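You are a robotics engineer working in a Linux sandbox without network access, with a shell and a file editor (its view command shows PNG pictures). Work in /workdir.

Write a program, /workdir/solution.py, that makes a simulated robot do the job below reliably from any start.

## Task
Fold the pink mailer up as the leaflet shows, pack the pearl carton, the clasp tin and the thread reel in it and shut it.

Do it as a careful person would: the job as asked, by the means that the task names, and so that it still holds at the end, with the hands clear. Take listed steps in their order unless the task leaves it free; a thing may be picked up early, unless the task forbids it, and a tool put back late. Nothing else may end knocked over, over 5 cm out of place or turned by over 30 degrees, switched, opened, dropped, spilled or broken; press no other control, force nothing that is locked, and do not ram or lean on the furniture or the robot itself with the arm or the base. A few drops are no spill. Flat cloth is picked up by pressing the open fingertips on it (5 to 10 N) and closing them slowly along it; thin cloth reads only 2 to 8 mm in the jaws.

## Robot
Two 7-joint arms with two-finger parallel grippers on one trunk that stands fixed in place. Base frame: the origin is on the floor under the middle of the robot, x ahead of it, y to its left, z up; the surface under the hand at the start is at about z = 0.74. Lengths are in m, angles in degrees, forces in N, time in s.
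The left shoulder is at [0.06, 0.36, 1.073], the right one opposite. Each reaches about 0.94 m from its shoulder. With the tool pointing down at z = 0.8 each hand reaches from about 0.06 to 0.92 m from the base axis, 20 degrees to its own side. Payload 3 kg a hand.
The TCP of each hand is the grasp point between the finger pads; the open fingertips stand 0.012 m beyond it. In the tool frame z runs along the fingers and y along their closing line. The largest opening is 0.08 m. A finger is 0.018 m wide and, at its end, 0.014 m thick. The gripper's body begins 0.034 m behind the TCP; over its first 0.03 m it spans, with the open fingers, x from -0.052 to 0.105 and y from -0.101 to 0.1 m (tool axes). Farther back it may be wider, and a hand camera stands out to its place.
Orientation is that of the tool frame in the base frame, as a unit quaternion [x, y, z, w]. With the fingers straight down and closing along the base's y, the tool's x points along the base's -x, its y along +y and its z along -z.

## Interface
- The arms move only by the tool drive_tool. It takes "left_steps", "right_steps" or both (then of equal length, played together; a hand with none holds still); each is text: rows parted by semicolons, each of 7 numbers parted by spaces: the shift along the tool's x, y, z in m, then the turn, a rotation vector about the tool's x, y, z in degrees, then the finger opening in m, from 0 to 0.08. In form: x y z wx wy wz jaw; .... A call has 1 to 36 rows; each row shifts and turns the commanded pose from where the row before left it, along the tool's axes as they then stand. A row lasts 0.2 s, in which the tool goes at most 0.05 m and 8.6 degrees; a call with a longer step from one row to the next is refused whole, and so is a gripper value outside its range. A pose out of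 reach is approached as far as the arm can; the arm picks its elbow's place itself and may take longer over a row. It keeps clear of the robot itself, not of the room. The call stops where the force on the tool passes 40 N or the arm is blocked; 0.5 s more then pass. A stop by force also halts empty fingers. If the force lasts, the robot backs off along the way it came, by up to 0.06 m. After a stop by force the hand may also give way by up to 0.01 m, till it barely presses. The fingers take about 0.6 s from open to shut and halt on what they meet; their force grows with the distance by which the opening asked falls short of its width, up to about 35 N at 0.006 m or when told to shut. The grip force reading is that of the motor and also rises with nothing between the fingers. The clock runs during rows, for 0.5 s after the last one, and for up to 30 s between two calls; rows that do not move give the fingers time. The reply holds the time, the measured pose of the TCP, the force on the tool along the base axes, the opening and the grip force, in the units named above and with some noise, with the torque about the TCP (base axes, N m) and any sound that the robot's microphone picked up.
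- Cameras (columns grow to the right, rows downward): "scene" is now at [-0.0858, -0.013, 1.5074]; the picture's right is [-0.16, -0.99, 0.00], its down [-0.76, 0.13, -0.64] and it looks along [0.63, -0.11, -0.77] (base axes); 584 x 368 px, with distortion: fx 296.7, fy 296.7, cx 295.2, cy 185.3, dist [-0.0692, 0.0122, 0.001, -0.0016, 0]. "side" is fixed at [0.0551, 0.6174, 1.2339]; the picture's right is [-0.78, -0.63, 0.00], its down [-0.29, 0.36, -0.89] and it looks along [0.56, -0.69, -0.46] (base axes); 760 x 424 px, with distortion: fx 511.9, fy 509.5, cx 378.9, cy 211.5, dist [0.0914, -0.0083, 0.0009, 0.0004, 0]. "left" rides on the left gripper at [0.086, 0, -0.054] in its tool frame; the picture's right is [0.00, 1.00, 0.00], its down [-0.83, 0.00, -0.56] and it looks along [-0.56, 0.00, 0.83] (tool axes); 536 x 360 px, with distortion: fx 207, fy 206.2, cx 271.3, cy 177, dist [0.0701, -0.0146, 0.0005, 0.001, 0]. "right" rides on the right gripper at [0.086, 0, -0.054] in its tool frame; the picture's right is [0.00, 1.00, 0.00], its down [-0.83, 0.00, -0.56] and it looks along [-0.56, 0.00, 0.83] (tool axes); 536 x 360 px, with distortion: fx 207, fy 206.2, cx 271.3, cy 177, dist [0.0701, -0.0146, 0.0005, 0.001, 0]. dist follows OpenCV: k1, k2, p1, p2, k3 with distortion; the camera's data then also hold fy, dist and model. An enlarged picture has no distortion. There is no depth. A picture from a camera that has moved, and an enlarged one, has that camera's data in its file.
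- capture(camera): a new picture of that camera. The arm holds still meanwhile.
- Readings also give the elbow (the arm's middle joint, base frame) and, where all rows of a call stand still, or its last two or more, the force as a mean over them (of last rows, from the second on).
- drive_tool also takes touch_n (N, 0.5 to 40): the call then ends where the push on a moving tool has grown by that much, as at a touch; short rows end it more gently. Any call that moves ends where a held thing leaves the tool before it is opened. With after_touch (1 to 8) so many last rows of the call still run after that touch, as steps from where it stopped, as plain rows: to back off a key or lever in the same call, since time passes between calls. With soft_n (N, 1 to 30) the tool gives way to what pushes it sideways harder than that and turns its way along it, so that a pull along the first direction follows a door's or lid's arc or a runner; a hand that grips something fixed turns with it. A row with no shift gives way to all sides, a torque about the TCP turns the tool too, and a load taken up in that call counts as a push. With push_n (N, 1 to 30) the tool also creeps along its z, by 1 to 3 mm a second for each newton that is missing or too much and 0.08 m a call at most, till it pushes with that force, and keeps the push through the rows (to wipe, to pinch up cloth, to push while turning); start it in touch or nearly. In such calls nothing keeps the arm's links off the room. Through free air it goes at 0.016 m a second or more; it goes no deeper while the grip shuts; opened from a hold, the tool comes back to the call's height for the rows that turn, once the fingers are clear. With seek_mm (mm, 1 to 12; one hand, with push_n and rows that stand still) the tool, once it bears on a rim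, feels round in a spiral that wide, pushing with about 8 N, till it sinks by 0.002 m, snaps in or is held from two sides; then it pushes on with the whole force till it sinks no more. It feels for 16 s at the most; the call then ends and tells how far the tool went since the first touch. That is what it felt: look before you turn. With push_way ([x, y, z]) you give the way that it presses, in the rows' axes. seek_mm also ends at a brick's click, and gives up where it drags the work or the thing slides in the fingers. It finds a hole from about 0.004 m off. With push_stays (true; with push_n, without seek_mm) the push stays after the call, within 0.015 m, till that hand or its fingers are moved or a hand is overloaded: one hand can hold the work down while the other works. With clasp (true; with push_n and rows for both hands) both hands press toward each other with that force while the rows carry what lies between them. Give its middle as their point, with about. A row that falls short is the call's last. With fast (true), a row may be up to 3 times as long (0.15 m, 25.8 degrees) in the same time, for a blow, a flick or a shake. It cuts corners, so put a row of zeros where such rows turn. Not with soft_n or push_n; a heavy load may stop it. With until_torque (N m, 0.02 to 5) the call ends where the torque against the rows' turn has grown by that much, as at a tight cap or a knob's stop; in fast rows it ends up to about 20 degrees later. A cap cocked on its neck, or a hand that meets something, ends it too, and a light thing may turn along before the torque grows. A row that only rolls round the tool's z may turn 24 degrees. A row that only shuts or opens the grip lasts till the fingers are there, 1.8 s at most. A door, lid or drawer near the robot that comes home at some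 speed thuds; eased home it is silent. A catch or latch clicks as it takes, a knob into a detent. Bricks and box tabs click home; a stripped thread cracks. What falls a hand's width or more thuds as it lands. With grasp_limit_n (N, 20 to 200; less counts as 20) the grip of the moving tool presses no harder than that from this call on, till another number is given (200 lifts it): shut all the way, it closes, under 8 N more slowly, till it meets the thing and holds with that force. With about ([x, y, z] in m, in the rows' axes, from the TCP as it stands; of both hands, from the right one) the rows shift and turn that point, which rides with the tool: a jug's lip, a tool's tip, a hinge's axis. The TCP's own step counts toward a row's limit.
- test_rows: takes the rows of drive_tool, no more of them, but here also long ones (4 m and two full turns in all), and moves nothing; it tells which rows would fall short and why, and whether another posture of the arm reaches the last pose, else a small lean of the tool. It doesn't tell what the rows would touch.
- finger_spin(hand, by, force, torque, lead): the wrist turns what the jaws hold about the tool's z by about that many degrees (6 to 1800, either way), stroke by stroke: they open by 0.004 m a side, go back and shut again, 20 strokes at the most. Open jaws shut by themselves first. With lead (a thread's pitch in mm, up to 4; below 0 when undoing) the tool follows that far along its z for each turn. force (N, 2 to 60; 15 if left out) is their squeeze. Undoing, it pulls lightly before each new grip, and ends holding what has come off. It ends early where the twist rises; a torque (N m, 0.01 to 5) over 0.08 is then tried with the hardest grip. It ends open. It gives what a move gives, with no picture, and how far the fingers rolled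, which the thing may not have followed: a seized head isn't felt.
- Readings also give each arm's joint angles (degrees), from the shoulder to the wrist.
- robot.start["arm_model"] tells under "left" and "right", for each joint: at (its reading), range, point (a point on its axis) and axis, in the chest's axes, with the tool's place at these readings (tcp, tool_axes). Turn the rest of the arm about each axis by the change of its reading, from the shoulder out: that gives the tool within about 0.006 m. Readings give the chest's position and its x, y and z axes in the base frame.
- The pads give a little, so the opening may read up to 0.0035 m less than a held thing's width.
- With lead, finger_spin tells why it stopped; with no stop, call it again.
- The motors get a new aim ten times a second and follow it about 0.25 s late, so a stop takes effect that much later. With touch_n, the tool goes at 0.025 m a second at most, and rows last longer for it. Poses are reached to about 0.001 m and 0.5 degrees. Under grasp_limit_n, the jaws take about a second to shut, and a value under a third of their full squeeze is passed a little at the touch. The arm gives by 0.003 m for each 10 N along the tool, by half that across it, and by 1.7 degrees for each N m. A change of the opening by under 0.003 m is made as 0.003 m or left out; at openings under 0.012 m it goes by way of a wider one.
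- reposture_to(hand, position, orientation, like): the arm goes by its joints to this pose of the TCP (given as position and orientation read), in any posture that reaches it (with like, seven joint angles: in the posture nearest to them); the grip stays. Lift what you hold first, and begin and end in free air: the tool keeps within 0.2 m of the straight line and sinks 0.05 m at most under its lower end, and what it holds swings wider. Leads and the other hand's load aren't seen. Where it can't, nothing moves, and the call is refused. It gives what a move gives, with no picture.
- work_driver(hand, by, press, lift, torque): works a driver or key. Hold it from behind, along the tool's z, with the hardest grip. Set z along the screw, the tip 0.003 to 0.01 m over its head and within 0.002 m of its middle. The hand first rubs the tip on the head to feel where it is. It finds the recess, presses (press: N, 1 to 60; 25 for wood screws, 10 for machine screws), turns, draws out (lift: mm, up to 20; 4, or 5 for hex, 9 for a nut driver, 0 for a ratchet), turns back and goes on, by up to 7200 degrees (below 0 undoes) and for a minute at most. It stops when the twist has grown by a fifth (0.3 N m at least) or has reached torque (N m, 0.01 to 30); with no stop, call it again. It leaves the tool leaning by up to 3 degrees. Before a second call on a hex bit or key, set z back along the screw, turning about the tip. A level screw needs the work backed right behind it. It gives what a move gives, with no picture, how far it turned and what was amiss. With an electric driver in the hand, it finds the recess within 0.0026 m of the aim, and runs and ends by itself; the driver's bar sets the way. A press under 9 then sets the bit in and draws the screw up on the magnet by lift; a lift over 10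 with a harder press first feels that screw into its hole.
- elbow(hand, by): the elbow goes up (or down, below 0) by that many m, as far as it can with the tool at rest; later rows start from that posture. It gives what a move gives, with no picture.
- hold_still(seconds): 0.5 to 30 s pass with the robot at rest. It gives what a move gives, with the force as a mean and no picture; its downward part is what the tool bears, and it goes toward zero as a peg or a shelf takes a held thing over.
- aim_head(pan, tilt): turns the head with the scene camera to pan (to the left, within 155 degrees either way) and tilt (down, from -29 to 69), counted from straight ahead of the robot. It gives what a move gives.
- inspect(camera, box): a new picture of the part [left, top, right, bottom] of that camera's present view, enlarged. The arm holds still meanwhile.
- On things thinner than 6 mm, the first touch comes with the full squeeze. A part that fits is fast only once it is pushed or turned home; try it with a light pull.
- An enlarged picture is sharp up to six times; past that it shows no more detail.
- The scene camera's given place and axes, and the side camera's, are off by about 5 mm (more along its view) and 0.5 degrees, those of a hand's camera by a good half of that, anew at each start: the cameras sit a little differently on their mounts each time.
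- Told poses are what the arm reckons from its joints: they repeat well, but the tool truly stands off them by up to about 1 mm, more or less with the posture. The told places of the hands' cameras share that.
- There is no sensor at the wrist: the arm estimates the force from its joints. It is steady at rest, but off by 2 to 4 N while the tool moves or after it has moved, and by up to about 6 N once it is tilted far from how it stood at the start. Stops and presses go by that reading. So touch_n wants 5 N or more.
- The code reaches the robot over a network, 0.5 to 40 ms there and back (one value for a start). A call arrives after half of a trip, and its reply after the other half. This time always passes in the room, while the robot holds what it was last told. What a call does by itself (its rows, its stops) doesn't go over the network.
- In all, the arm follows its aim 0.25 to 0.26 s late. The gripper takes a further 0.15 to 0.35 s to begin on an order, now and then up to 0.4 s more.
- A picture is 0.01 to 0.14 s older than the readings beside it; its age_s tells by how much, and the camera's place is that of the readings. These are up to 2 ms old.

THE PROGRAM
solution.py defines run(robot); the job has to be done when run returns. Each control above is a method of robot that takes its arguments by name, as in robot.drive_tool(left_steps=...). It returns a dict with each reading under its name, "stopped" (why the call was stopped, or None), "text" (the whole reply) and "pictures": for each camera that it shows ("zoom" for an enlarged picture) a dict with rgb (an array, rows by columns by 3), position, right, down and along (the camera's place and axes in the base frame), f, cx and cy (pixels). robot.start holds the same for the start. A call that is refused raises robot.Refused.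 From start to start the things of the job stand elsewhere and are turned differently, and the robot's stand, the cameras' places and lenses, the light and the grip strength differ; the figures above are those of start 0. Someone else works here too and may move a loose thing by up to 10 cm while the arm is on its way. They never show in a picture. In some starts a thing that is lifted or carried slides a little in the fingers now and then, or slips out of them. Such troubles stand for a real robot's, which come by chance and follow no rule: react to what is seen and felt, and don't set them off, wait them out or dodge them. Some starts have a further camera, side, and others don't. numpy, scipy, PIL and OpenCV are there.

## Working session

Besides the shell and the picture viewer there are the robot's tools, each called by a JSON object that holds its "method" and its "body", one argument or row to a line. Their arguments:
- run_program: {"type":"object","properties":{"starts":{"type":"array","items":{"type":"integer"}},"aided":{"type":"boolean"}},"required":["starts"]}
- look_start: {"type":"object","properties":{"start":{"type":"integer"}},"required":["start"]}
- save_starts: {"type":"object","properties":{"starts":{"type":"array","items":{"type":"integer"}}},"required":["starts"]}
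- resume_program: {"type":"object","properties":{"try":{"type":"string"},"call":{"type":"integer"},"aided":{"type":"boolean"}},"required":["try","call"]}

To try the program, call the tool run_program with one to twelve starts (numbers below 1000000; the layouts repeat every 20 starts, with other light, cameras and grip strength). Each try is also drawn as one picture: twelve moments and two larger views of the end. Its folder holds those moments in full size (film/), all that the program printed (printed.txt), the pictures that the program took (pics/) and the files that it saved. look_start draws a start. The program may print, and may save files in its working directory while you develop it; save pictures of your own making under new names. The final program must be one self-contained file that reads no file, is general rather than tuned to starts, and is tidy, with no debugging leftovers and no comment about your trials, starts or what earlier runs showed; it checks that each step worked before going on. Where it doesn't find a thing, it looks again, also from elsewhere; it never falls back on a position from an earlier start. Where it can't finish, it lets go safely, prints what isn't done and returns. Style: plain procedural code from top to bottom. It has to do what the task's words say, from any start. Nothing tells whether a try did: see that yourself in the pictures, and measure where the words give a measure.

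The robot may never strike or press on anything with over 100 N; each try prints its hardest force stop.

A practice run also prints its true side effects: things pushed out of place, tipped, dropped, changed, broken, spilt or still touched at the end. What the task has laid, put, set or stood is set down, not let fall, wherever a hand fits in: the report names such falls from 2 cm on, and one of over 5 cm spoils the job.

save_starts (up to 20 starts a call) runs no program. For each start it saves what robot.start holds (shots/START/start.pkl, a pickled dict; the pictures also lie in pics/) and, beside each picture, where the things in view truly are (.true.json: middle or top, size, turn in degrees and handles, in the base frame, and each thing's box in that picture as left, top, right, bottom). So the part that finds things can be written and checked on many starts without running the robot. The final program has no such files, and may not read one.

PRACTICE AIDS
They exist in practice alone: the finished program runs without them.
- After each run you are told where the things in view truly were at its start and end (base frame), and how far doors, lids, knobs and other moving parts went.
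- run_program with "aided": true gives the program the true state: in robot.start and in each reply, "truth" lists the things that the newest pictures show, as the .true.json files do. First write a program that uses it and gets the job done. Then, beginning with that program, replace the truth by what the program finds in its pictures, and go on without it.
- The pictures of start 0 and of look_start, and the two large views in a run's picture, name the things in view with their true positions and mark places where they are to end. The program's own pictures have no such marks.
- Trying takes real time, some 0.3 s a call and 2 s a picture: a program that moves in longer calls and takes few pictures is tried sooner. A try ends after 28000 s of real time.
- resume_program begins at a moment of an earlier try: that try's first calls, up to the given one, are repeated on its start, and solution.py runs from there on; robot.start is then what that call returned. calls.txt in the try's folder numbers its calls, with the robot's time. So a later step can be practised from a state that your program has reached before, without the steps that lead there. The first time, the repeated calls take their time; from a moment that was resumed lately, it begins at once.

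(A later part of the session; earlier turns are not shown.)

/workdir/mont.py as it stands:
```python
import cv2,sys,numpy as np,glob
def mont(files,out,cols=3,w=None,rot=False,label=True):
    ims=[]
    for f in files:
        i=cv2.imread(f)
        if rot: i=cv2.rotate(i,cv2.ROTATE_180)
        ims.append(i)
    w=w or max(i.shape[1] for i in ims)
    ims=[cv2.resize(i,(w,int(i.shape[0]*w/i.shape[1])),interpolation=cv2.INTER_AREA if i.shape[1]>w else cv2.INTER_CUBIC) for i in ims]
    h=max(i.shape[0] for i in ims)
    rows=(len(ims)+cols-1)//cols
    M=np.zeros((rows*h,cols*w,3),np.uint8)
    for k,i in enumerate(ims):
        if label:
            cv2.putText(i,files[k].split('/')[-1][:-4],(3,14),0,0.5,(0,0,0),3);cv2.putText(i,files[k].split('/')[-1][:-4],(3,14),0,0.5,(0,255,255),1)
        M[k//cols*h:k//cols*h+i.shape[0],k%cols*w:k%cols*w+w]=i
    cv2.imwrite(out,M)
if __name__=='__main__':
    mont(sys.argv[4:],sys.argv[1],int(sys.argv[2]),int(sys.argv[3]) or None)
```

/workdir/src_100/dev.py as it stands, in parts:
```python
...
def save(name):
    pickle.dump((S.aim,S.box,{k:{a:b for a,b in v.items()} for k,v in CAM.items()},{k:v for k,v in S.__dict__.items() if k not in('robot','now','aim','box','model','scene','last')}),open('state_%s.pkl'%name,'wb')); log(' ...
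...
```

View /workdir/pics/a.png

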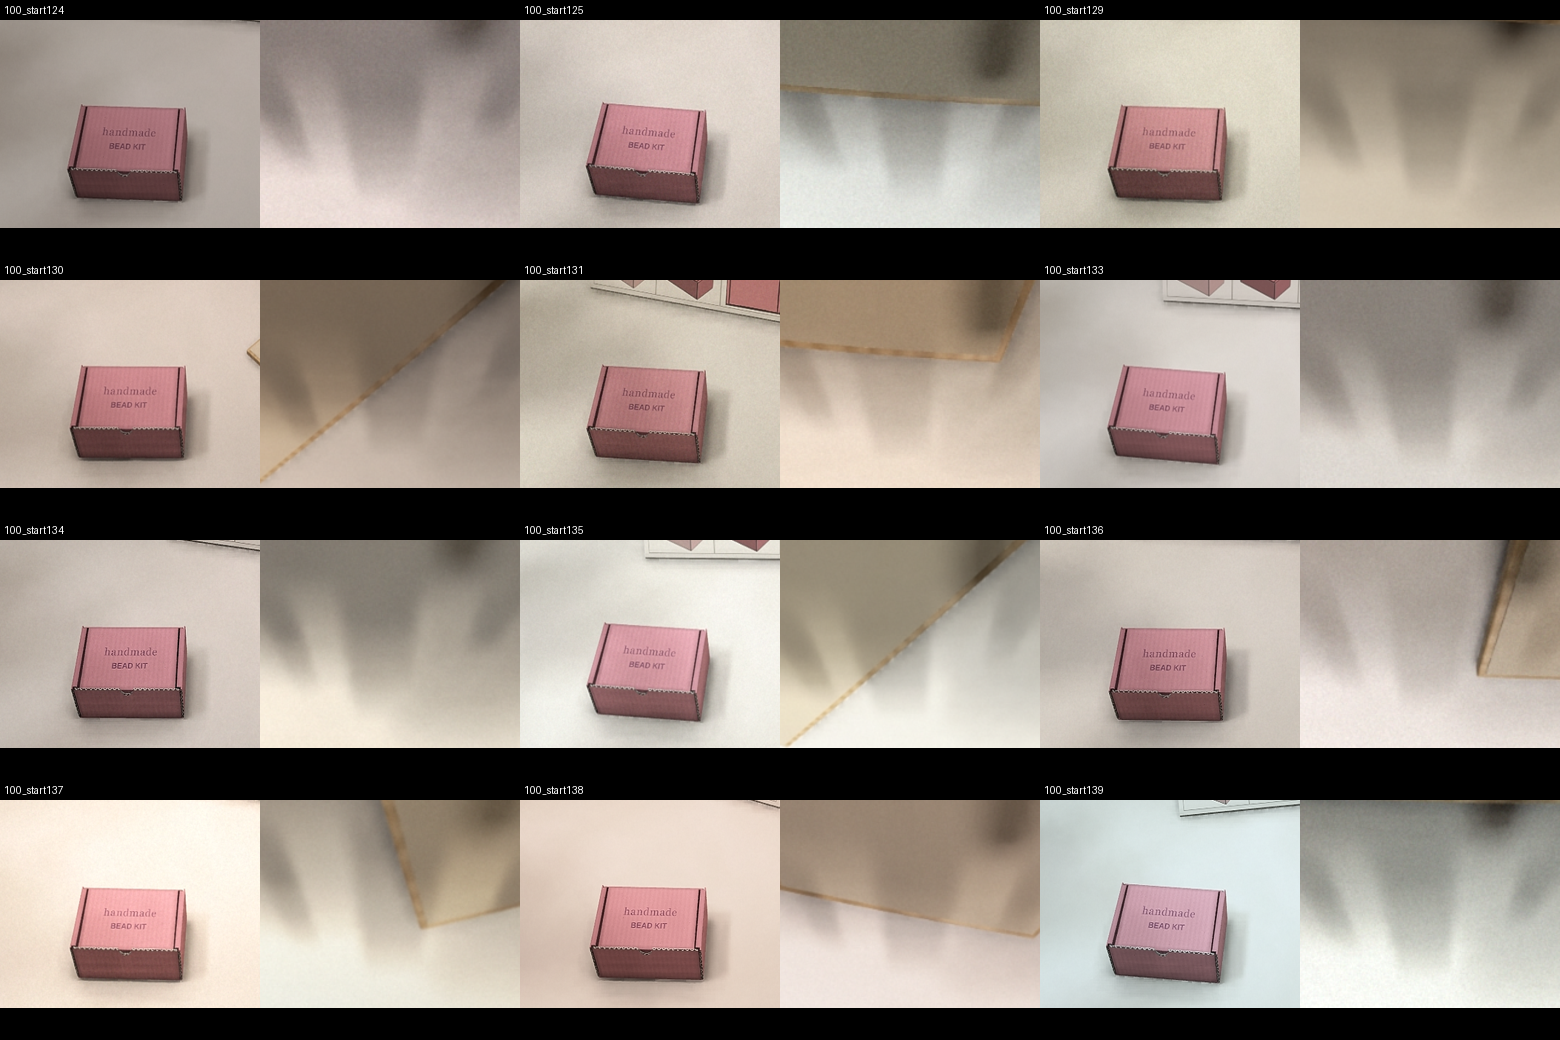

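View /workdir/runs/100_start131/film.png

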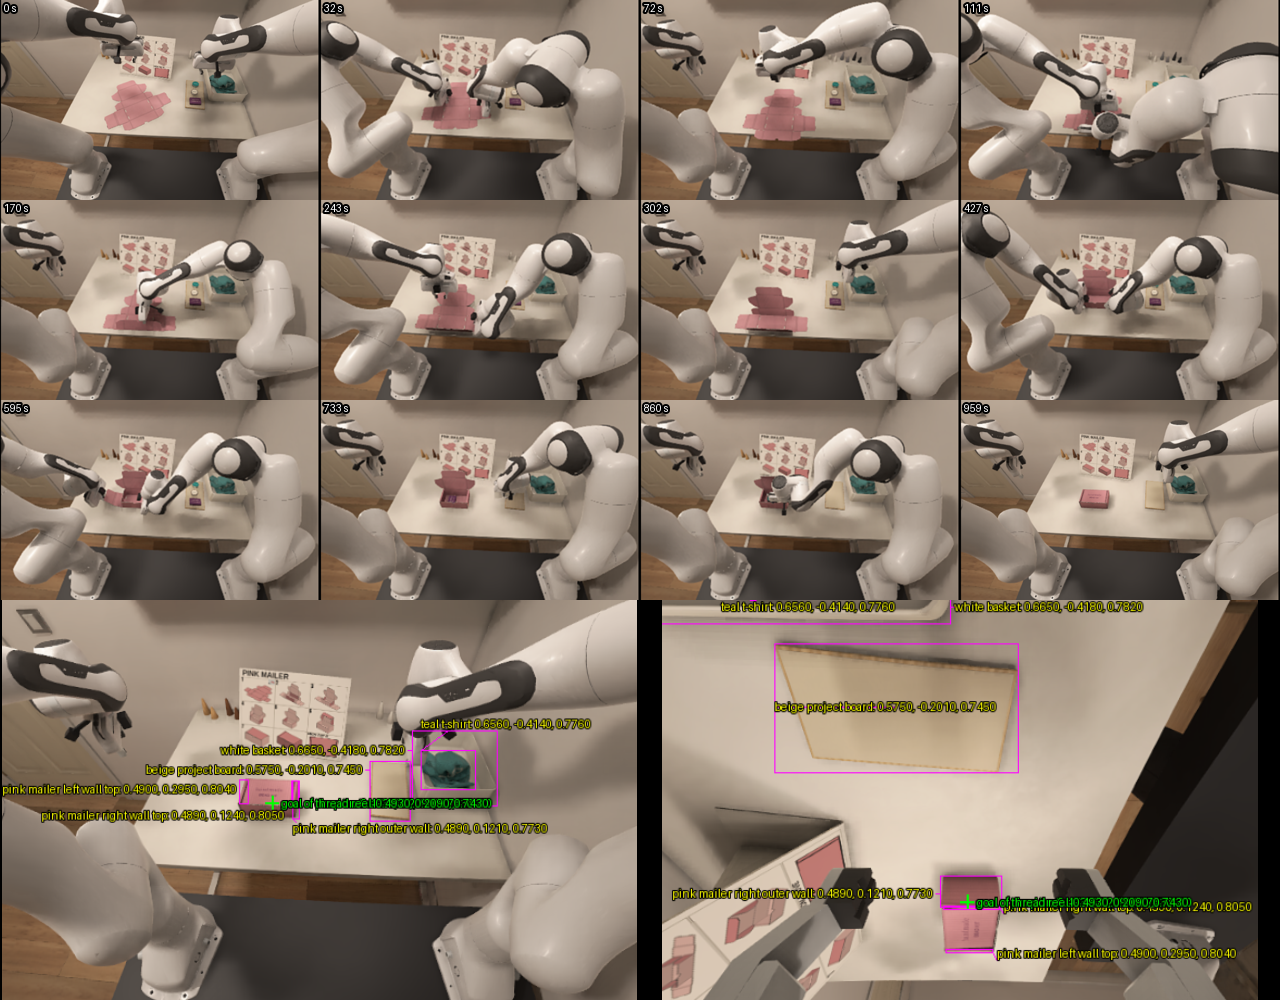

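```bash
cd /workdir && md5sum solution.py && ls runs/100_start139/pics/*_right.png | tail -9 | tr '\n' ' '; python3 mont.py pics/a.png 3 480 $(ls runs/100_start139/pics/*_right.png | tail -9 | head -6)
```

```text
c1d36fd134ddad581bf1f5c18a55ed69  solution.py
runs/100_start139/pics/312_right.png runs/100_start139/pics/326_right.png runs/100_start139/pics/330_right.png runs/100_start139/pics/342_right.png runs/100_start139/pics/347_right.png runs/100_start139/pics/360_right.png runs/100_start139/pics/364_right.png runs/100_start139/pics/378_right.png runs/100_start139/pics/443_right.png 
```

View /workdir/pics/a.png

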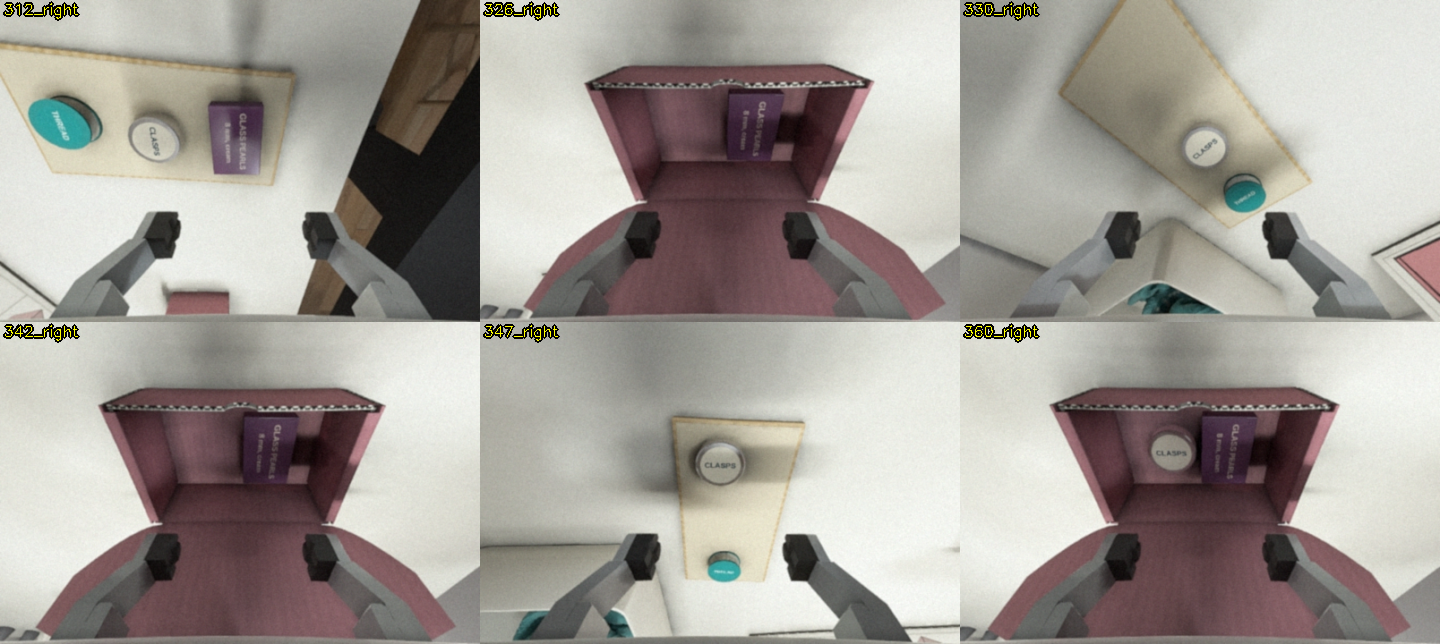

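{"method": "run_program", "body": {
  "starts": [140,141,142,143,146,147,148,152]
}}

```text
start 140: the program ran to its end; ended at 943 s after 384 calls; force stops 0; side effects: none; picture: runs/101_start140/film.png
truly, at the start (base frame, m): pink mailer middle [0.509, 0.07, 0.741], turned -86.0 degrees; pearl carton middle [0.628, -0.228, 0.759], turned -80.0 degrees; pink mailer inside top [0.513, 0.07, 0.743], turned -86.0 degrees; clasp tin middle [0.549, -0.242, 0.758], turned -84.0 degrees; thread reel middle [0.469, -0.242, 0.758], turned -84.0 degrees; pink mailer left back ear middle [0.586, 0.184, 0.741], turned to 0.0 degrees (shut 90.0, open 0.0); pink mailer left outer wall middle [0.501, 0.189, 0.741], turned to -0.0 degrees (shut 90.0, open 0.0); pink mailer back wall middle [0.595, 0.075, 0.741], turned to -0.0 degrees (shut 90.0, open 0.0); pink mailer left wall top middle [0.499, 0.224, 0.741], turned to 0.0 degrees (shut 90.0, open 0.0); pink mailer left lid wing middle [0.672, 0.181, 0.741], turned to 0.0 degrees (shut 90.0, open 0.0); pink mailer left inner wall middle [0.496, 0.258, 0.741], turned to 0.0 degrees (shut 90.0, open 0.0); pink mailer lid middle [0.678, 0.081, 0.741], turned to -0.0 degrees (shut 90.0, open 0.0); pink mailer left front ear middle [0.418, 0.172, 0.741], turned to -0.0 degrees (shut 90.0, open 0.0); pink mailer front wall middle [0.424, 0.064, 0.741], turned to 0.0 degrees (shut 90.0, open 0.0); pink mailer right back ear middle [0.601, -0.033, 0.741], turned to 0.0 degrees (shut 90.0, open 0.0); pink mailer right outer wall middle [0.518, -0.05, 0.741], turned to -0.0 degrees (shut 90.0, open 0.0)
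truly, at the end (base frame, m): pink mailer middle [0.496, 0.194, 0.741], turned -92.0 degrees; pearl carton middle [0.497, 0.223, 0.752], turned 179.0 degrees; pink mailer inside top [0.5, 0.194, 0.743], turned -92.0 degrees; clasp tin middle [0.495, 0.168, 0.751], turned -40.0 degrees; thread reel middle [0.495, 0.222, 0.769], turned -85.0 degrees; beige project board middle [0.549, -0.237, 0.745], turned -84.0 degrees; pink mailer right wall top middle [0.494, 0.108, 0.805], turned to 89.5 degrees (shut 90.0, open 0.0); pink mailer right outer wall middle [0.494, 0.105, 0.773], turned to 89.6 degrees (shut 90.0, open 0.0); pink mailer right back ear middle [0.523, 0.108, 0.771], turned to 89.5 degrees (shut 90.0, open 0.0); pink mailer right inner wall middle [0.494, 0.112, 0.774], turned to 89.9 degrees (shut 90.0, open 0.0); pink mailer right front ear middle [0.463, 0.109, 0.772], turned to 89.5 degrees (shut 90.0, open 0.0); pink mailer right lid wing middle [0.495, 0.12, 0.779], turned to 97.1 degrees (shut 90.0, open 0.0); pink mailer left wall top middle [0.498, 0.279, 0.805], turned to 89.9 degrees (shut 90.0, open 0.0); teal t-shirt middle [0.706, -0.462, 0.776], its own corners (two of the hem, then the upper outer ends) [[0.71, -0.541, 0.745], [0.702, -0.469, 0.745], [0.804, -0.412, 0.745], [0.629, -0.516, 0.745]], the middle of its top edge [0.729, -0.378, 0.749], 20% lying open; pink mailer left outer wall middle [0.498, 0.282, 0.773], turned to 89.6 degrees (shut 90.0, open 0.0); pink mailer left front ear middle [0.468, 0.28, 0.772], turned to 89.5 degrees (shut 90.0, open 0.0)
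truly, parts that move: pink mailer left back ear turns from 90 (shut) to 0 (open) degrees: 0 at the start, -1.3 to 141.3 on the way, 89.5 at the end; pink mailer left outer wall turns from 90 (shut) to 0 (open) degrees: -0 at the start, -0 to 90.4 on the way, 89.6 at the end; pink mailer back wall turns from 90 (shut) to 0 (open) degrees: -0 at the start, -0 to 136.2 on the way, 91 at the end; pink mailer left wall top turns from 90 (shut) to 0 (open) degrees: 0 at the start, 0 to 99 on the way, 89.9 at the end; pink mailer left lid wing turns from 90 (shut) to 0 (open) degrees: 0 at the start, -0.1 to 162.7 on the way, 97.2 at the end; pink mailer left inner wall turns from 90 (shut) to 0 (open) degrees: 0 at the start, 0 to 104 on the way, 89.4 at the end; pink mailer lid turns from 90 (shut) to 0 (open) degrees: -0 at the start, -6 to 91.5 on the way, 91.5 at the end; pink mailer left front ear turns from 90 (shut) to 0 (open) degrees: -0 at the start, -0 to 143.4 on the way, 89.5 at the end
Pressing the tabs in: the inner wall does not stand upright
Trying to pack the thread reel: the thread reel is not in the jaws
The mailer is folded up, packed and shut.

start 141: the program ran to its end; ended at 936 s after 385 calls; force stops 0; side effects: none; picture: runs/101_start141/film.png
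truly, at the start (base frame, m): pink mailer middle [0.502, 0.123, 0.741], turned -52.0 degrees; pearl carton middle [0.445, -0.362, 0.759], turned -175.0 degrees; pink mailer inside top [0.505, 0.125, 0.743], turned -52.0 degrees; clasp tin middle [0.438, -0.282, 0.758], turned -179.0 degrees; thread reel middle [0.446, -0.202, 0.758], turned -179.0 degrees; pink mailer front wall middle [0.435, 0.07, 0.741], turned to 0.0 degrees (shut 90.0, open 0.0); pink mailer right front ear middle [0.504, -0.015, 0.741], turned to -0.0 degrees (shut 90.0, open 0.0); pink mailer right outer wall middle [0.577, 0.029, 0.741], turned to -0.0 degrees (shut 90.0, open 0.0); pink mailer back wall middle [0.569, 0.176, 0.741], turned to -0.0 degrees (shut 90.0, open 0.0); pink mailer left front ear middle [0.369, 0.156, 0.741], turned to -0.0 degrees (shut 90.0, open 0.0); pink mailer right wall top middle [0.598, 0.001, 0.741], turned to 0.0 degrees (shut 90.0, open 0.0); pink mailer left outer wall middle [0.428, 0.217, 0.741], turned to -0.0 degrees (shut 90.0, open 0.0); pink mailer right back ear middle [0.636, 0.09, 0.741], turned to 0.0 degrees (shut 90.0, open 0.0); pink mailer right inner wall middle [0.62, -0.026, 0.741], turned to 0.0 degrees (shut 90.0, open 0.0); pink mailer left wall top middle [0.406, 0.244, 0.741], turned to 0.0 degrees (shut 90.0, open 0.0); pink mailer left back ear middle [0.5, 0.26, 0.741], turned to 0.0 degrees (shut 90.0, open 0.0)
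truly, at the end (base frame, m): pink mailer middle [0.494, 0.191, 0.741], turned -89.0 degrees; pearl carton middle [0.496, 0.22, 0.752], turned -179.0 degrees; pink mailer inside top [0.498, 0.191, 0.743], turned -89.0 degrees; clasp tin middle [0.495, 0.167, 0.751], turned -133.0 degrees; thread reel middle [0.491, 0.219, 0.769], turned -133.0 degrees; beige project board middle [0.444, -0.282, 0.745], turned -179.0 degrees; pink mailer right wall top middle [0.495, 0.106, 0.805], turned to 87.4 degrees (shut 90.0, open 0.0); pink mailer right outer wall middle [0.495, 0.103, 0.773], turned to 89.6 degrees (shut 90.0, open 0.0); pink mailer right front ear middle [0.465, 0.106, 0.772], turned to 89.5 degrees (shut 90.0, open 0.0); pink mailer right back ear middle [0.525, 0.106, 0.771], turned to 89.5 degrees (shut 90.0, open 0.0); pink mailer right inner wall middle [0.495, 0.11, 0.774], turned to 91.9 degrees (shut 90.0, open 0.0); pink mailer right lid wing middle [0.496, 0.117, 0.779], turned to 97.7 degrees (shut 90.0, open 0.0); pink mailer left wall top middle [0.493, 0.276, 0.804], turned to 90.5 degrees (shut 90.0, open 0.0); teal t-shirt middle [0.706, -0.462, 0.776], its own corners (two of the hem, then the upper outer ends) [[0.71, -0.541, 0.745], [0.702, -0.469, 0.745], [0.804, -0.413, 0.745], [0.629, -0.517, 0.745]], the middle of its top edge [0.729, -0.378, 0.749], 20% lying open; pink mailer left outer wall middle [0.493, 0.28, 0.773], turned to 89.6 degrees (shut 90.0, open 0.0); pink mailer left back ear middle [0.523, 0.276, 0.771], turned to 89.5 degrees (shut 90.0, open 0.0)
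truly, parts that move: pink mailer front wall turns from 90 (shut) to 0 (open) degrees: 0 at the start, 0 to 128.6 on the way, 89.4 at the end; pink mailer right front ear turns from 90 (shut) to 0 (open) degrees: -0 at the start, -0 to 150 on the way, 89.5 at the end; pink mailer right outer wall turns from 90 (shut) to 0 (open) degrees: -0 at the start, -3.2 to 90.4 on the way, 89.6 at the end; pink mailer back wall turns from 90 (shut) to 0 (open) degrees: -0 at the start, -0 to 136.6 on the way, 91 at the end; pink mailer left front ear turns from 90 (shut) to 0 (open) degrees: -0 at the start, -0 to 144.1 on the way, 89.5 at the end; pink mailer right wall top turns from 90 (shut) to 0 (open) degrees: 0 at the start, -0.1 to 98.1 on the way, 87.4 at the end; pink mailer left outer wall turns from 90 (shut) to 0 (open) degrees: -0 at the start, -0 to 90.4 on the way, 89.6 at the end; pink mailer right back ear turns from 90 (shut) to 0 (open) degrees: 0 at the start, -2.8 to 128.8 on the way, 89.5 at the end
The mailer is folded up, packed and shut.

start 142: the program ran to its end; ended at 922 s after 376 calls; force stops 0; side effects: none; picture: runs/101_start142/film.png
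truly, at the start (base frame, m): pink mailer middle [0.602, 0.192, 0.741], turned -71.0 degrees; pearl carton middle [0.641, -0.178, 0.759], turned -83.0 degrees; pink mailer inside top [0.606, 0.194, 0.743], turned -71.0 degrees; clasp tin middle [0.561, -0.187, 0.758], turned -87.0 degrees; thread reel middle [0.481, -0.183, 0.758], turned -87.0 degrees; beige project board middle [0.561, -0.182, 0.745], turned -87.0 degrees; pink mailer left front ear middle [0.487, 0.267, 0.741], turned to -0.0 degrees (shut 90.0, open 0.0); pink mailer front wall middle [0.522, 0.164, 0.741], turned to 0.0 degrees (shut 90.0, open 0.0); pink mailer left outer wall middle [0.562, 0.306, 0.741], turned to -0.0 degrees (shut 90.0, open 0.0); pink mailer left wall top middle [0.551, 0.338, 0.741], turned to 0.0 degrees (shut 90.0, open 0.0); pink mailer left inner wall middle [0.539, 0.371, 0.741], turned to 0.0 degrees (shut 90.0, open 0.0); pink mailer left back ear middle [0.646, 0.323, 0.741], turned to 0.0 degrees (shut 90.0, open 0.0); pink mailer right front ear middle [0.559, 0.062, 0.741], turned to -0.0 degrees (shut 90.0, open 0.0); pink mailer back wall middle [0.683, 0.221, 0.741], turned to -0.0 degrees (shut 90.0, open 0.0); pink mailer right inner wall middle [0.665, 0.014, 0.741], turned to 0.0 degrees (shut 90.0, open 0.0); pink mailer right outer wall middle [0.642, 0.079, 0.741], turned to -0.0 degrees (shut 90.0, open 0.0)
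truly, at the end (base frame, m): pink mailer middle [0.53, 0.2, 0.741], turned -91.0 degrees; pearl carton middle [0.529, 0.233, 0.752], turned 179.0 degrees; pink mailer inside top [0.534, 0.2, 0.743], turned -91.0 degrees; clasp tin middle [0.53, 0.174, 0.751], turned -42.0 degrees; thread reel middle [0.53, 0.229, 0.769], turned -41.0 degrees; beige project board middle [0.561, -0.182, 0.745], turned -87.0 degrees; pink mailer right wall top middle [0.529, 0.115, 0.805], turned to 87.9 degrees (shut 90.0, open 0.0); pink mailer right outer wall middle [0.529, 0.112, 0.773], turned to 89.6 degrees (shut 90.0, open 0.0); pink mailer left wall top middle [0.531, 0.285, 0.804], turned to 90.6 degrees (shut 90.0, open 0.0); pink mailer right front ear middle [0.498, 0.115, 0.772], turned to 89.5 degrees (shut 90.0, open 0.0); pink mailer right inner wall middle [0.529, 0.119, 0.774], turned to 91.4 degrees (shut 90.0, open 0.0); pink mailer right back ear middle [0.558, 0.115, 0.771], turned to 89.5 degrees (shut 90.0, open 0.0); pink mailer right lid wing middle [0.53, 0.126, 0.779], turned to 95.8 degrees (shut 90.0, open 0.0); pink mailer left outer wall middle [0.531, 0.289, 0.773], turned to 89.6 degrees (shut 90.0, open 0.0); pink mailer left front ear middle [0.501, 0.286, 0.772], turned to 89.5 degrees (shut 90.0, open 0.0); pink mailer left inner wall middle [0.531, 0.282, 0.773], turned to 88.7 degrees (shut 90.0, open 0.0)
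truly, parts that move: pink mailer left front ear turns from 90 (shut) to 0 (open) degrees: -0 at the start, -0 to 143 on the way, 89.5 at the end; pink mailer front wall turns from 90 (shut) to 0 (open) degrees: 0 at the start, 0 to 129.2 on the way, 89.4 at the end; pink mailer left outer wall turns from 90 (shut) to 0 (open) degrees: -0 at the start, -0 to 90.4 on the way, 89.6 at the end; pink mailer left wall top turns from 90 (shut) to 0 (open) degrees: 0 at the start, 0 to 99.1 on the way, 90.6 at the end; pink mailer left inner wall turns from 90 (shut) to 0 (open) degrees: 0 at the start, 0 to 104.5 on the way, 88.7 at the end; pink mailer left back ear turns from 90 (shut) to 0 (open) degrees: 0 at the start, -1.2 to 138.1 on the way, 89.5 at the end; pink mailer right front ear turns from 90 (shut) to 0 (open) degrees: -0 at the start, -0 to 147.3 on the way, 89.5 at the end; pink mailer back wall turns from 90 (shut) to 0 (open) degrees: -0 at the start, -0.3 to 136.5 on the way, 91 at the end
The mailer is folded up, packed and shut.

start 143: the program ran to its end; ended at 929 s after 373 calls; force stops 0; side effects: none; picture: runs/101_start143/film.png
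truly, at the start (base frame, m): pink mailer middle [0.428, 0.09, 0.741], turned -133.0 degrees; pearl carton middle [0.561, -0.243, 0.759], turned -95.0 degrees; pink mailer inside top [0.431, 0.087, 0.743], turned -133.0 degrees; clasp tin middle [0.481, -0.235, 0.758], turned -99.0 degrees; thread reel middle [0.404, -0.213, 0.758], turned -99.0 degrees; teal t-shirt middle [0.706, -0.462, 0.776], its own corners (two of the hem, then the upper outer ends) [[0.71, -0.541, 0.745], [0.702, -0.469, 0.745], [0.804, -0.412, 0.745], [0.629, -0.516, 0.745]], the middle of its top edge [0.729, -0.378, 0.749], 20% lying open; beige project board middle [0.482, -0.23, 0.745], turned -99.0 degrees; white basket middle [0.715, -0.465, 0.782], turned 0.0 degrees; pink mailer left wall top middle [0.533, 0.203, 0.741], turned to 0.0 degrees (shut 90.0, open 0.0); pink mailer left outer wall middle [0.51, 0.177, 0.741], turned to -0.0 degrees (shut 90.0, open 0.0); pink mailer left inner wall middle [0.557, 0.228, 0.741], turned to 0.0 degrees (shut 90.0, open 0.0); pink mailer left back ear middle [0.563, 0.112, 0.741], turned to 0.0 degrees (shut 90.0, open 0.0); pink mailer left front ear middle [0.44, 0.227, 0.741], turned to -0.0 degrees (shut 90.0, open 0.0); pink mailer tuck flap middle [0.61, -0.081, 0.741], turned to -0.0 degrees (shut 90.0, open 0.0); pink mailer back wall middle [0.49, 0.031, 0.741], turned to -0.0 degrees (shut 90.0, open 0.0); pink mailer right lid wing middle [0.483, -0.099, 0.741], turned to 0.0 degrees (shut 90.0, open 0.0)
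truly, at the end (base frame, m): pink mailer middle [0.487, 0.203, 0.741], turned -89.0 degrees; pearl carton middle [0.485, 0.234, 0.752], turned -178.0 degrees; pink mailer inside top [0.491, 0.203, 0.743], turned -89.0 degrees; clasp tin middle [0.488, 0.177, 0.751], turned -54.0 degrees; thread reel middle [0.485, 0.233, 0.769], turned -53.0 degrees; beige project board middle [0.482, -0.23, 0.745], turned -99.0 degrees; pink mailer right wall top middle [0.488, 0.118, 0.805], turned to 89.4 degrees (shut 90.0, open 0.0); pink mailer left wall top middle [0.486, 0.288, 0.804], turned to 90.5 degrees (shut 90.0, open 0.0); pink mailer right outer wall middle [0.488, 0.114, 0.773], turned to 89.6 degrees (shut 90.0, open 0.0); pink mailer right back ear middle [0.518, 0.118, 0.771], turned to 89.5 degrees (shut 90.0, open 0.0); pink mailer right front ear middle [0.458, 0.117, 0.772], turned to 89.5 degrees (shut 90.0, open 0.0); pink mailer right inner wall middle [0.488, 0.121, 0.774], turned to 90.0 degrees (shut 90.0, open 0.0); pink mailer right lid wing middle [0.489, 0.129, 0.779], turned to 97.2 degrees (shut 90.0, open 0.0); pink mailer left outer wall middle [0.486, 0.291, 0.773], turned to 89.6 degrees (shut 90.0, open 0.0); teal t-shirt middle [0.706, -0.462, 0.776], its own corners (two of the hem, then the upper outer ends) [[0.71, -0.541, 0.745], [0.702, -0.469, 0.745], [0.804, -0.412, 0.745], [0.629, -0.516, 0.745]], the middle of its top edge [0.729, -0.378, 0.749], 20% lying open; pink mailer left back ear middle [0.516, 0.288, 0.771], turned to 89.5 degrees (shut 90.0, open 0.0)
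truly, parts that move: pink mailer left wall top turns from 90 (shut) to 0 (open) degrees: 0 at the start, 0 to 99 on the way, 90.5 at the end; pink mailer left outer wall turns from 90 (shut) to 0 (open) degrees: -0 at the start, -0 to 90.4 on the way, 89.6 at the end; pink mailer left inner wall turns from 90 (shut) to 0 (open) degrees: 0 at the start, 0 to 103.2 on the way, 88.9 at the end; pink mailer left back ear turns from 90 (shut) to 0 (open) degrees: 0 at the start, -1.2 to 139.5 on the way, 89.5 at the end; pink mailer left front ear turns from 90 (shut) to 0 (open) degrees: -0 at the start, -0 to 142.9 on the way, 89.5 at the end; pink mailer tuck flap turns from 90 (shut) to 0 (open) degrees: -0 at the start, -0 to 115.7 on the way, 88.1 at the end; pink mailer back wall turns from 90 (shut) to 0 (open) degrees: -0 at the start, -0 to 136.7 on the way, 91 at the end; pink mailer right lid wing turns from 90 (shut) to 0 (open) degrees: 0 at the start, -21.7 to 162.9 on the way, 97.2 at the end
The mailer is folded up, packed and shut.

start 146: the program ran to its end; ended at 920 s after 374 calls; force stops 0; side effects: none; picture: runs/101_start146/film.png
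truly, at the start (base frame, m): pink mailer middle [0.508, 0.197, 0.741], turned -117.0 degrees; pearl carton middle [0.659, -0.17, 0.759], turned -82.0 degrees; pink mailer inside top [0.511, 0.195, 0.743], turned -117.0 degrees; clasp tin middle [0.58, -0.18, 0.758], turned -86.0 degrees; thread reel middle [0.499, -0.177, 0.758], turned -86.0 degrees; beige project board middle [0.579, -0.175, 0.745], turned -86.0 degrees; pink mailer left outer wall middle [0.562, 0.305, 0.741], turned to -0.0 degrees (shut 90.0, open 0.0); pink mailer left wall top middle [0.577, 0.336, 0.741], turned to 0.0 degrees (shut 90.0, open 0.0); pink mailer left back ear middle [0.632, 0.257, 0.741], turned to 0.0 degrees (shut 90.0, open 0.0); pink mailer left front ear middle [0.481, 0.332, 0.741], turned to -0.0 degrees (shut 90.0, open 0.0); pink mailer left inner wall middle [0.592, 0.366, 0.741], turned to 0.0 degrees (shut 90.0, open 0.0); pink mailer back wall middle [0.584, 0.159, 0.741], turned to -0.0 degrees (shut 90.0, open 0.0); pink mailer front wall middle [0.432, 0.235, 0.741], turned to 0.0 degrees (shut 90.0, open 0.0); pink mailer left lid wing middle [0.704, 0.211, 0.741], turned to 0.0 degrees (shut 90.0, open 0.0); pink mailer lid middle [0.659, 0.121, 0.741], turned to -0.0 degrees (shut 90.0, open 0.0); teal t-shirt middle [0.706, -0.412, 0.776], its own corners (two of the hem, then the upper outer ends) [[0.71, -0.491, 0.745], [0.702, -0.419, 0.745], [0.804, -0.362, 0.745], [0.629, -0.466, 0.745]], the middle of its top edge [0.729, -0.328, 0.749], 20% lying open
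truly, at the end (base frame, m): pink mailer middle [0.491, 0.197, 0.741], turned -89.0 degrees; pearl carton middle [0.492, 0.225, 0.752], turned 180.0 degrees; pink mailer inside top [0.495, 0.197, 0.743], turned -89.0 degrees; clasp tin middle [0.492, 0.171, 0.751], turned -40.0 degrees; thread reel middle [0.489, 0.225, 0.769], turned -40.0 degrees; beige project board middle [0.579, -0.175, 0.745], turned -86.0 degrees; pink mailer right wall top middle [0.492, 0.112, 0.805], turned to 88.4 degrees (shut 90.0, open 0.0); teal t-shirt middle [0.706, -0.412, 0.776], its own corners (two of the hem, then the upper outer ends) [[0.71, -0.491, 0.745], [0.702, -0.419, 0.745], [0.804, -0.362, 0.745], [0.629, -0.466, 0.745]], the middle of its top edge [0.729, -0.328, 0.749], 20% lying open; pink mailer right outer wall middle [0.492, 0.108, 0.773], turned to 89.6 degrees (shut 90.0, open 0.0); white basket middle [0.715, -0.415, 0.782], turned 0.0 degrees; pink mailer right back ear middle [0.522, 0.112, 0.771], turned to 89.5 degrees (shut 90.0, open 0.0); pink mailer right front ear middle [0.462, 0.111, 0.772], turned to 89.5 degrees (shut 90.0, open 0.0); pink mailer right inner wall middle [0.492, 0.115, 0.774], turned to 91.0 degrees (shut 90.0, open 0.0); pink mailer right lid wing middle [0.493, 0.122, 0.779], turned to 94.9 degrees (shut 90.0, open 0.0); pink mailer left wall top middle [0.489, 0.282, 0.805], turned to 89.5 degrees (shut 90.0, open 0.0); pink mailer left outer wall middle [0.489, 0.285, 0.773], turned to 89.6 degrees (shut 90.0, open 0.0)
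truly, parts that move: pink mailer left outer wall turns from 90 (shut) to 0 (open) degrees: -0 at the start, -0 to 90.4 on the way, 89.6 at the end; pink mailer left wall top turns from 90 (shut) to 0 (open) degrees: 0 at the start, 0 to 99.5 on the way, 89.5 at the end; pink mailer left back ear turns from 90 (shut) to 0 (open) degrees: 0 at the start, -1.2 to 139 on the way, 89.5 at the end; pink mailer left front ear turns from 90 (shut) to 0 (open) degrees: -0 at the start, -0 to 143 on the way, 89.5 at the end; pink mailer left inner wall turns from 90 (shut) to 0 (open) degrees: 0 at the start, 0 to 110.6 on the way, 89.8 at the end; pink mailer back wall turns from 90 (shut) to 0 (open) degrees: -0 at the start, -0 to 136.7 on the way, 91 at the end; pink mailer front wall turns from 90 (shut) to 0 (open) degrees: 0 at the start, 0 to 129.3 on the way, 89.4 at the end; pink mailer left lid wing turns from 90 (shut) to 0 (open) degrees: 0 at the start, -0.1 to 162 on the way, 95.2 at the end
The mailer is folded up, packed and shut.

start 147: the program ran to its end; ended at 933 s after 379 calls; force stops 0; side effects: none; picture: runs/101_start147/film.png
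truly, at the start (base frame, m): pink mailer middle [0.457, 0.122, 0.741], turned -69.0 degrees; pearl carton middle [0.375, -0.188, 0.759], turned 93.0 degrees; pink mailer inside top [0.461, 0.124, 0.743], turned -69.0 degrees; clasp tin middle [0.456, -0.185, 0.758], turned 89.0 degrees; thread reel middle [0.535, -0.195, 0.758], turned 89.0 degrees; beige project board middle [0.455, -0.19, 0.745], turned 89.0 degrees; pink mailer left lid wing middle [0.581, 0.276, 0.741], turned to 0.0 degrees (shut 90.0, open 0.0); pink mailer lid middle [0.616, 0.182, 0.741], turned to -0.0 degrees (shut 90.0, open 0.0); pink mailer tuck flap middle [0.691, 0.21, 0.741], turned to -0.0 degrees (shut 90.0, open 0.0); pink mailer left back ear middle [0.498, 0.254, 0.741], turned to 0.0 degrees (shut 90.0, open 0.0); pink mailer back wall middle [0.537, 0.152, 0.741], turned to -0.0 degrees (shut 90.0, open 0.0); pink mailer right inner wall middle [0.524, -0.055, 0.741], turned to 0.0 degrees (shut 90.0, open 0.0); pink mailer right lid wing middle [0.651, 0.088, 0.741], turned to 0.0 degrees (shut 90.0, open 0.0); pink mailer right wall top middle [0.512, -0.023, 0.741], turned to 0.0 degrees (shut 90.0, open 0.0); pink mailer left outer wall middle [0.415, 0.235, 0.741], turned to -0.0 degrees (shut 90.0, open 0.0); pink mailer right front ear middle [0.417, -0.009, 0.741], turned to -0.0 degrees (shut 90.0, open 0.0)
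truly, at the end (base frame, m): pink mailer middle [0.49, 0.197, 0.741], turned -91.0 degrees; pearl carton middle [0.49, 0.224, 0.752], turned 0.0 degrees; pink mailer inside top [0.494, 0.197, 0.743], turned -91.0 degrees; clasp tin middle [0.491, 0.171, 0.751], turned 134.0 degrees; thread reel middle [0.488, 0.225, 0.769], turned 133.0 degrees; beige project board middle [0.455, -0.19, 0.745], turned 89.0 degrees; pink mailer right wall top middle [0.489, 0.112, 0.805], turned to 87.4 degrees (shut 90.0, open 0.0); teal t-shirt middle [0.706, -0.412, 0.776], its own corners (two of the hem, then the upper outer ends) [[0.71, -0.491, 0.745], [0.702, -0.419, 0.745], [0.804, -0.362, 0.745], [0.629, -0.466, 0.745]], the middle of its top edge [0.729, -0.328, 0.749], 20% lying open; pink mailer right outer wall middle [0.489, 0.109, 0.773], turned to 89.6 degrees (shut 90.0, open 0.0); white basket middle [0.715, -0.415, 0.782], turned 0.0 degrees; pink mailer right back ear middle [0.519, 0.112, 0.771], turned to 89.5 degrees (shut 90.0, open 0.0); pink mailer right inner wall middle [0.489, 0.116, 0.774], turned to 92.0 degrees (shut 90.0, open 0.0); pink mailer right front ear middle [0.458, 0.112, 0.772], turned to 89.5 degrees (shut 90.0, open 0.0); pink mailer left wall top middle [0.491, 0.282, 0.804], turned to 90.8 degrees (shut 90.0, open 0.0); pink mailer right lid wing middle [0.49, 0.123, 0.779], turned to 96.1 degrees (shut 90.0, open 0.0); pink mailer left outer wall middle [0.491, 0.286, 0.773], turned to 89.6 degrees (shut 90.0, open 0.0)
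truly, parts that move: pink mailer left lid wing turns from 90 (shut) to 0 (open) degrees: 0 at the start, -0.1 to 163.2 on the way, 97.5 at the end; pink mailer lid turns from 90 (shut) to 0 (open) degrees: -0 at the start, -6.3 to 91.5 on the way, 91.5 at the end; pink mailer tuck flap turns from 90 (shut) to 0 (open) degrees: -0 at the start, -0 to 115.6 on the way, 88.1 at the end; pink mailer left back ear turns from 90 (shut) to 0 (open) degrees: 0 at the start, -1.2 to 138.6 on the way, 89.5 at the end; pink mailer back wall turns from 90 (shut) to 0 (open) degrees: -0 at the start, -0 to 136.8 on the way, 91 at the end; pink mailer right inner wall turns from 90 (shut) to 0 (open) degrees: 0 at the start, 0 to 109.2 on the way, 92 at the end; pink mailer right lid wing turns from 90 (shut) to 0 (open) degrees: 0 at the start, -18.5 to 162.8 on the way, 96.1 at the end; pink mailer right wall top turns from 90 (shut) to 0 (open) degrees: 0 at the start, 0 to 98.5 on the way, 87.4 at the end
Pressing the tabs in: the inner wall does not stand upright
Pressing the tabs in: the inner wall does not stand upright
The mailer is folded up, packed and shut.

start 148: the program ran to its end; ended at 950 s after 383 calls; force stops 0; side effects: none; picture: runs/101_start148/film.png
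truly, at the start (base frame, m): pink mailer middle [0.599, 0.112, 0.741], turned -17.0 degrees; pearl carton middle [0.802, -0.183, 0.759], turned -96.0 degrees; pink mailer inside top [0.6, 0.115, 0.743], turned -17.0 degrees; clasp tin middle [0.722, -0.173, 0.758], turned -100.0 degrees; thread reel middle [0.645, -0.15, 0.758], turned -100.0 degrees; pink mailer back wall middle [0.623, 0.194, 0.741], turned to -0.0 degrees (shut 90.0, open 0.0); pink mailer left back ear middle [0.519, 0.223, 0.741], turned to 0.0 degrees (shut 90.0, open 0.0); pink mailer lid middle [0.647, 0.274, 0.741], turned to -0.0 degrees (shut 90.0, open 0.0); pink mailer left outer wall middle [0.484, 0.146, 0.741], turned to -0.0 degrees (shut 90.0, open 0.0); pink mailer right back ear middle [0.727, 0.161, 0.741], turned to 0.0 degrees (shut 90.0, open 0.0); pink mailer left lid wing middle [0.551, 0.303, 0.741], turned to 0.0 degrees (shut 90.0, open 0.0); pink mailer front wall middle [0.574, 0.03, 0.741], turned to 0.0 degrees (shut 90.0, open 0.0); pink mailer right outer wall middle [0.714, 0.077, 0.741], turned to -0.0 degrees (shut 90.0, open 0.0); pink mailer left wall top middle [0.45, 0.156, 0.741], turned to 0.0 degrees (shut 90.0, open 0.0); pink mailer right lid wing middle [0.743, 0.246, 0.741], turned to 0.0 degrees (shut 90.0, open 0.0); pink mailer left front ear middle [0.471, 0.062, 0.741], turned to -0.0 degrees (shut 90.0, open 0.0)
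truly, at the end (base frame, m): pink mailer middle [0.536, 0.204, 0.741], turned -90.0 degrees; pearl carton middle [0.534, 0.233, 0.752], turned 180.0 degrees; pink mailer inside top [0.54, 0.204, 0.743], turned -90.0 degrees; clasp tin middle [0.534, 0.176, 0.751], turned -55.0 degrees; thread reel middle [0.534, 0.232, 0.769], turned -56.0 degrees; beige project board middle [0.724, -0.168, 0.745], turned -100.0 degrees; pink mailer right wall top middle [0.536, 0.119, 0.805], turned to 89.6 degrees (shut 90.0, open 0.0); pink mailer left wall top middle [0.536, 0.289, 0.804], turned to 91.0 degrees (shut 90.0, open 0.0); pink mailer right outer wall middle [0.536, 0.115, 0.773], turned to 89.6 degrees (shut 90.0, open 0.0); pink mailer right front ear middle [0.506, 0.119, 0.772], turned to 89.5 degrees (shut 90.0, open 0.0); pink mailer right inner wall middle [0.536, 0.122, 0.774], turned to 89.7 degrees (shut 90.0, open 0.0); pink mailer right back ear middle [0.566, 0.119, 0.771], turned to 89.5 degrees (shut 90.0, open 0.0); pink mailer right lid wing middle [0.537, 0.13, 0.779], turned to 97.4 degrees (shut 90.0, open 0.0); pink mailer left outer wall middle [0.536, 0.292, 0.773], turned to 89.6 degrees (shut 90.0, open 0.0); pink mailer left front ear middle [0.505, 0.289, 0.772], turned to 89.5 degrees (shut 90.0, open 0.0); pink mailer left inner wall middle [0.536, 0.285, 0.773], turned to 88.4 degrees (shut 90.0, open 0.0)
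truly, parts that move: pink mailer back wall turns from 90 (shut) to 0 (open) degrees: -0 at the start, -0.3 to 136 on the way, 91 at the end; pink mailer left back ear turns from 90 (shut) to 0 (open) degrees: 0 at the start, -1.3 to 141.5 on the way, 89.5 at the end; pink mailer lid turns from 90 (shut) to 0 (open) degrees: -0 at the start, -5.9 to 91.5 on the way, 91.5 at the end; pink mailer left outer wall turns from 90 (shut) to 0 (open) degrees: -0 at the start, -0 to 90.4 on the way, 89.6 at the end; pink mailer right back ear turns from 90 (shut) to 0 (open) degrees: 0 at the start, -2.1 to 129.7 on the way, 89.5 at the end; pink mailer left lid wing turns from 90 (shut) to 0 (open) degrees: 0 at the start, -0.2 to 162.2 on the way, 95.8 at the end; pink mailer front wall turns from 90 (shut) to 0 (open) degrees: 0 at the start, 0 to 128.7 on the way, 89.4 at the end; pink mailer right outer wall turns from 90 (shut) to 0 (open) degrees: -0 at the start, -0.6 to 90.4 on the way, 89.6 at the end
The mailer is folded up, packed and shut.

start 152: the program ran to its end; ended at 983 s after 404 calls; force stops 0; side effects: none; picture: runs/101_start152/film.png
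truly, at the start (base frame, m): pink mailer middle [0.635, 0.114, 0.741], turned 7.0 degrees; pearl carton middle [0.714, -0.202, 0.759], turned -84.0 degrees; pink mailer inside top [0.634, 0.118, 0.743], turned 7.0 degrees; clasp tin middle [0.634, -0.21, 0.758], turned -88.0 degrees; thread reel middle [0.554, -0.204, 0.758], turned -88.0 degrees; pink mailer back wall middle [0.625, 0.199, 0.741], turned to -0.0 degrees (shut 90.0, open 0.0); pink mailer lid middle [0.615, 0.282, 0.741], turned to -0.0 degrees (shut 90.0, open 0.0); pink mailer left lid wing middle [0.515, 0.271, 0.741], turned to 0.0 degrees (shut 90.0, open 0.0); pink mailer left back ear middle [0.517, 0.185, 0.741], turned to 0.0 degrees (shut 90.0, open 0.0); pink mailer right lid wing middle [0.714, 0.295, 0.741], turned to 0.0 degrees (shut 90.0, open 0.0); pink mailer right back ear middle [0.733, 0.211, 0.741], turned to 0.0 degrees (shut 90.0, open 0.0); pink mailer tuck flap middle [0.605, 0.362, 0.741], turned to -0.0 degrees (shut 90.0, open 0.0); beige project board middle [0.634, -0.205, 0.745], turned -88.0 degrees; pink mailer left outer wall middle [0.516, 0.1, 0.741], turned to -0.0 degrees (shut 90.0, open 0.0); pink mailer right outer wall middle [0.754, 0.129, 0.741], turned to -0.0 degrees (shut 90.0, open 0.0); pink mailer left wall top middle [0.481, 0.096, 0.741], turned to 0.0 degrees (shut 90.0, open 0.0)
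truly, at the end (base frame, m): pink mailer middle [0.536, 0.201, 0.741], turned -90.0 degrees; pearl carton middle [0.535, 0.23, 0.752], turned -179.0 degrees; pink mailer inside top [0.54, 0.201, 0.743], turned -90.0 degrees; clasp tin middle [0.538, 0.176, 0.751], turned -42.0 degrees; thread reel middle [0.535, 0.231, 0.769], turned -42.0 degrees; beige project board middle [0.634, -0.205, 0.745], turned -88.0 degrees; pink mailer right wall top middle [0.536, 0.116, 0.805], turned to 89.5 degrees (shut 90.0, open 0.0); pink mailer right outer wall middle [0.536, 0.113, 0.773], turned to 89.6 degrees (shut 90.0, open 0.0); pink mailer left wall top middle [0.535, 0.287, 0.805], turned to 89.5 degrees (shut 90.0, open 0.0); pink mailer right front ear middle [0.506, 0.116, 0.772], turned to 89.5 degrees (shut 90.0, open 0.0); pink mailer right inner wall middle [0.536, 0.12, 0.774], turned to 89.8 degrees (shut 90.0, open 0.0); pink mailer right back ear middle [0.566, 0.116, 0.771], turned to 89.5 degrees (shut 90.0, open 0.0); pink mailer right lid wing middle [0.537, 0.127, 0.779], turned to 96.0 degrees (shut 90.0, open 0.0); pink mailer left outer wall middle [0.535, 0.29, 0.773], turned to 89.6 degrees (shut 90.0, open 0.0); pink mailer left front ear middle [0.505, 0.286, 0.772], turned to 89.5 degrees (shut 90.0, open 0.0); pink mailer left inner wall middle [0.535, 0.283, 0.774], turned to 89.9 degrees (shut 90.0, open 0.0)
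truly, parts that move: pink mailer back wall turns from 90 (shut) to 0 (open) degrees: -0 at the start, -0.3 to 136.2 on the way, 91 at the end; pink mailer lid turns from 90 (shut) to 0 (open) degrees: -0 at the start, -6.6 to 91.5 on the way, 91.5 at the end; pink mailer left lid wing turns from 90 (shut) to 0 (open) degrees: 0 at the start, 0 to 163.8 on the way, 97.8 at the end; pink mailer left back ear turns from 90 (shut) to 0 (open) degrees: 0 at the start, -1.3 to 139.3 on the way, 89.5 at the end; pink mailer right lid wing turns from 90 (shut) to 0 (open) degrees: 0 at the start, -22 to 161.7 on the way, 96 at the end; pink mailer right back ear turns from 90 (shut) to 0 (open) degrees: 0 at the start, -2.3 to 132.3 on the way, 89.5 at the end; pink mailer tuck flap turns from 90 (shut) to 0 (open) degrees: -0 at the start, -0 to 115.6 on the way, 88.1 at the end; pink mailer left outer wall turns from 90 (shut) to 0 (open) degrees: -0 at the start, -0 to 90.4 on the way, 89.6 at the end
Pressing the tabs in: the inner wall does not stand upright
Pressing the tabs in: the inner wall does not stand upright
The mailer is folded up, packed and shut.
```

```bash
cd /workdir && python3 - <<'E'
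from PIL import Image, ImageDraw
import glob
ds=sorted(glob.glob('runs/101_start*'))
out=Image.new('RGB',(1440,880))
for k,d in enumerate(ds):
    z=Image.open(sorted(glob.glob(d+'/pics/*_zoom.png'))[-1]).convert('RGB'); w,h=z.size
    x,y=(k%4)*360,(k//4)*300
    out.paste(z.crop((int(w*.2),int(h*.25),int(w*.8),int(h*.85))).resize((360,284)),(x,y+16)); ImageDraw.Draw(out).text((x+4,y+2),d[5:])
for k,f in enumerate(sorted(glob.glob('runs/101_start140/pics/*_right.png'))[-5:-1]):
    out.paste(Image.open(f).convert('RGB').resize((360,242)),(k*360,630)); ImageDraw.Draw(out).text((k*360+4,614),f[5:])
out.save('pics/a.png')
E
md5sum solution.py; grep -c "does not stand upright" runs/10[01]_start*/printed.txt | grep -vc ':0'; grep -h "Trying to" runs/10[01]_start*/printed.txt | cut -c1-110; grep -niE 'start [0-9]|trial|debug|TODO' solution.py
```

```text
c1d36fd134ddad581bf1f5c18a55ed69  solution.py
9
Trying to pack the thread reel: stopped in row 12 (right hand): the held thing left the tool; the commanded po
Trying to pack the clasp tin: stopped in row 8 (right hand): the held thing left the tool; the commanded pose 
Trying to pack the clasp tin: the clasp tin is not in the jaws
Trying to pack the thread reel: the thread reel is not in the jaws
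```

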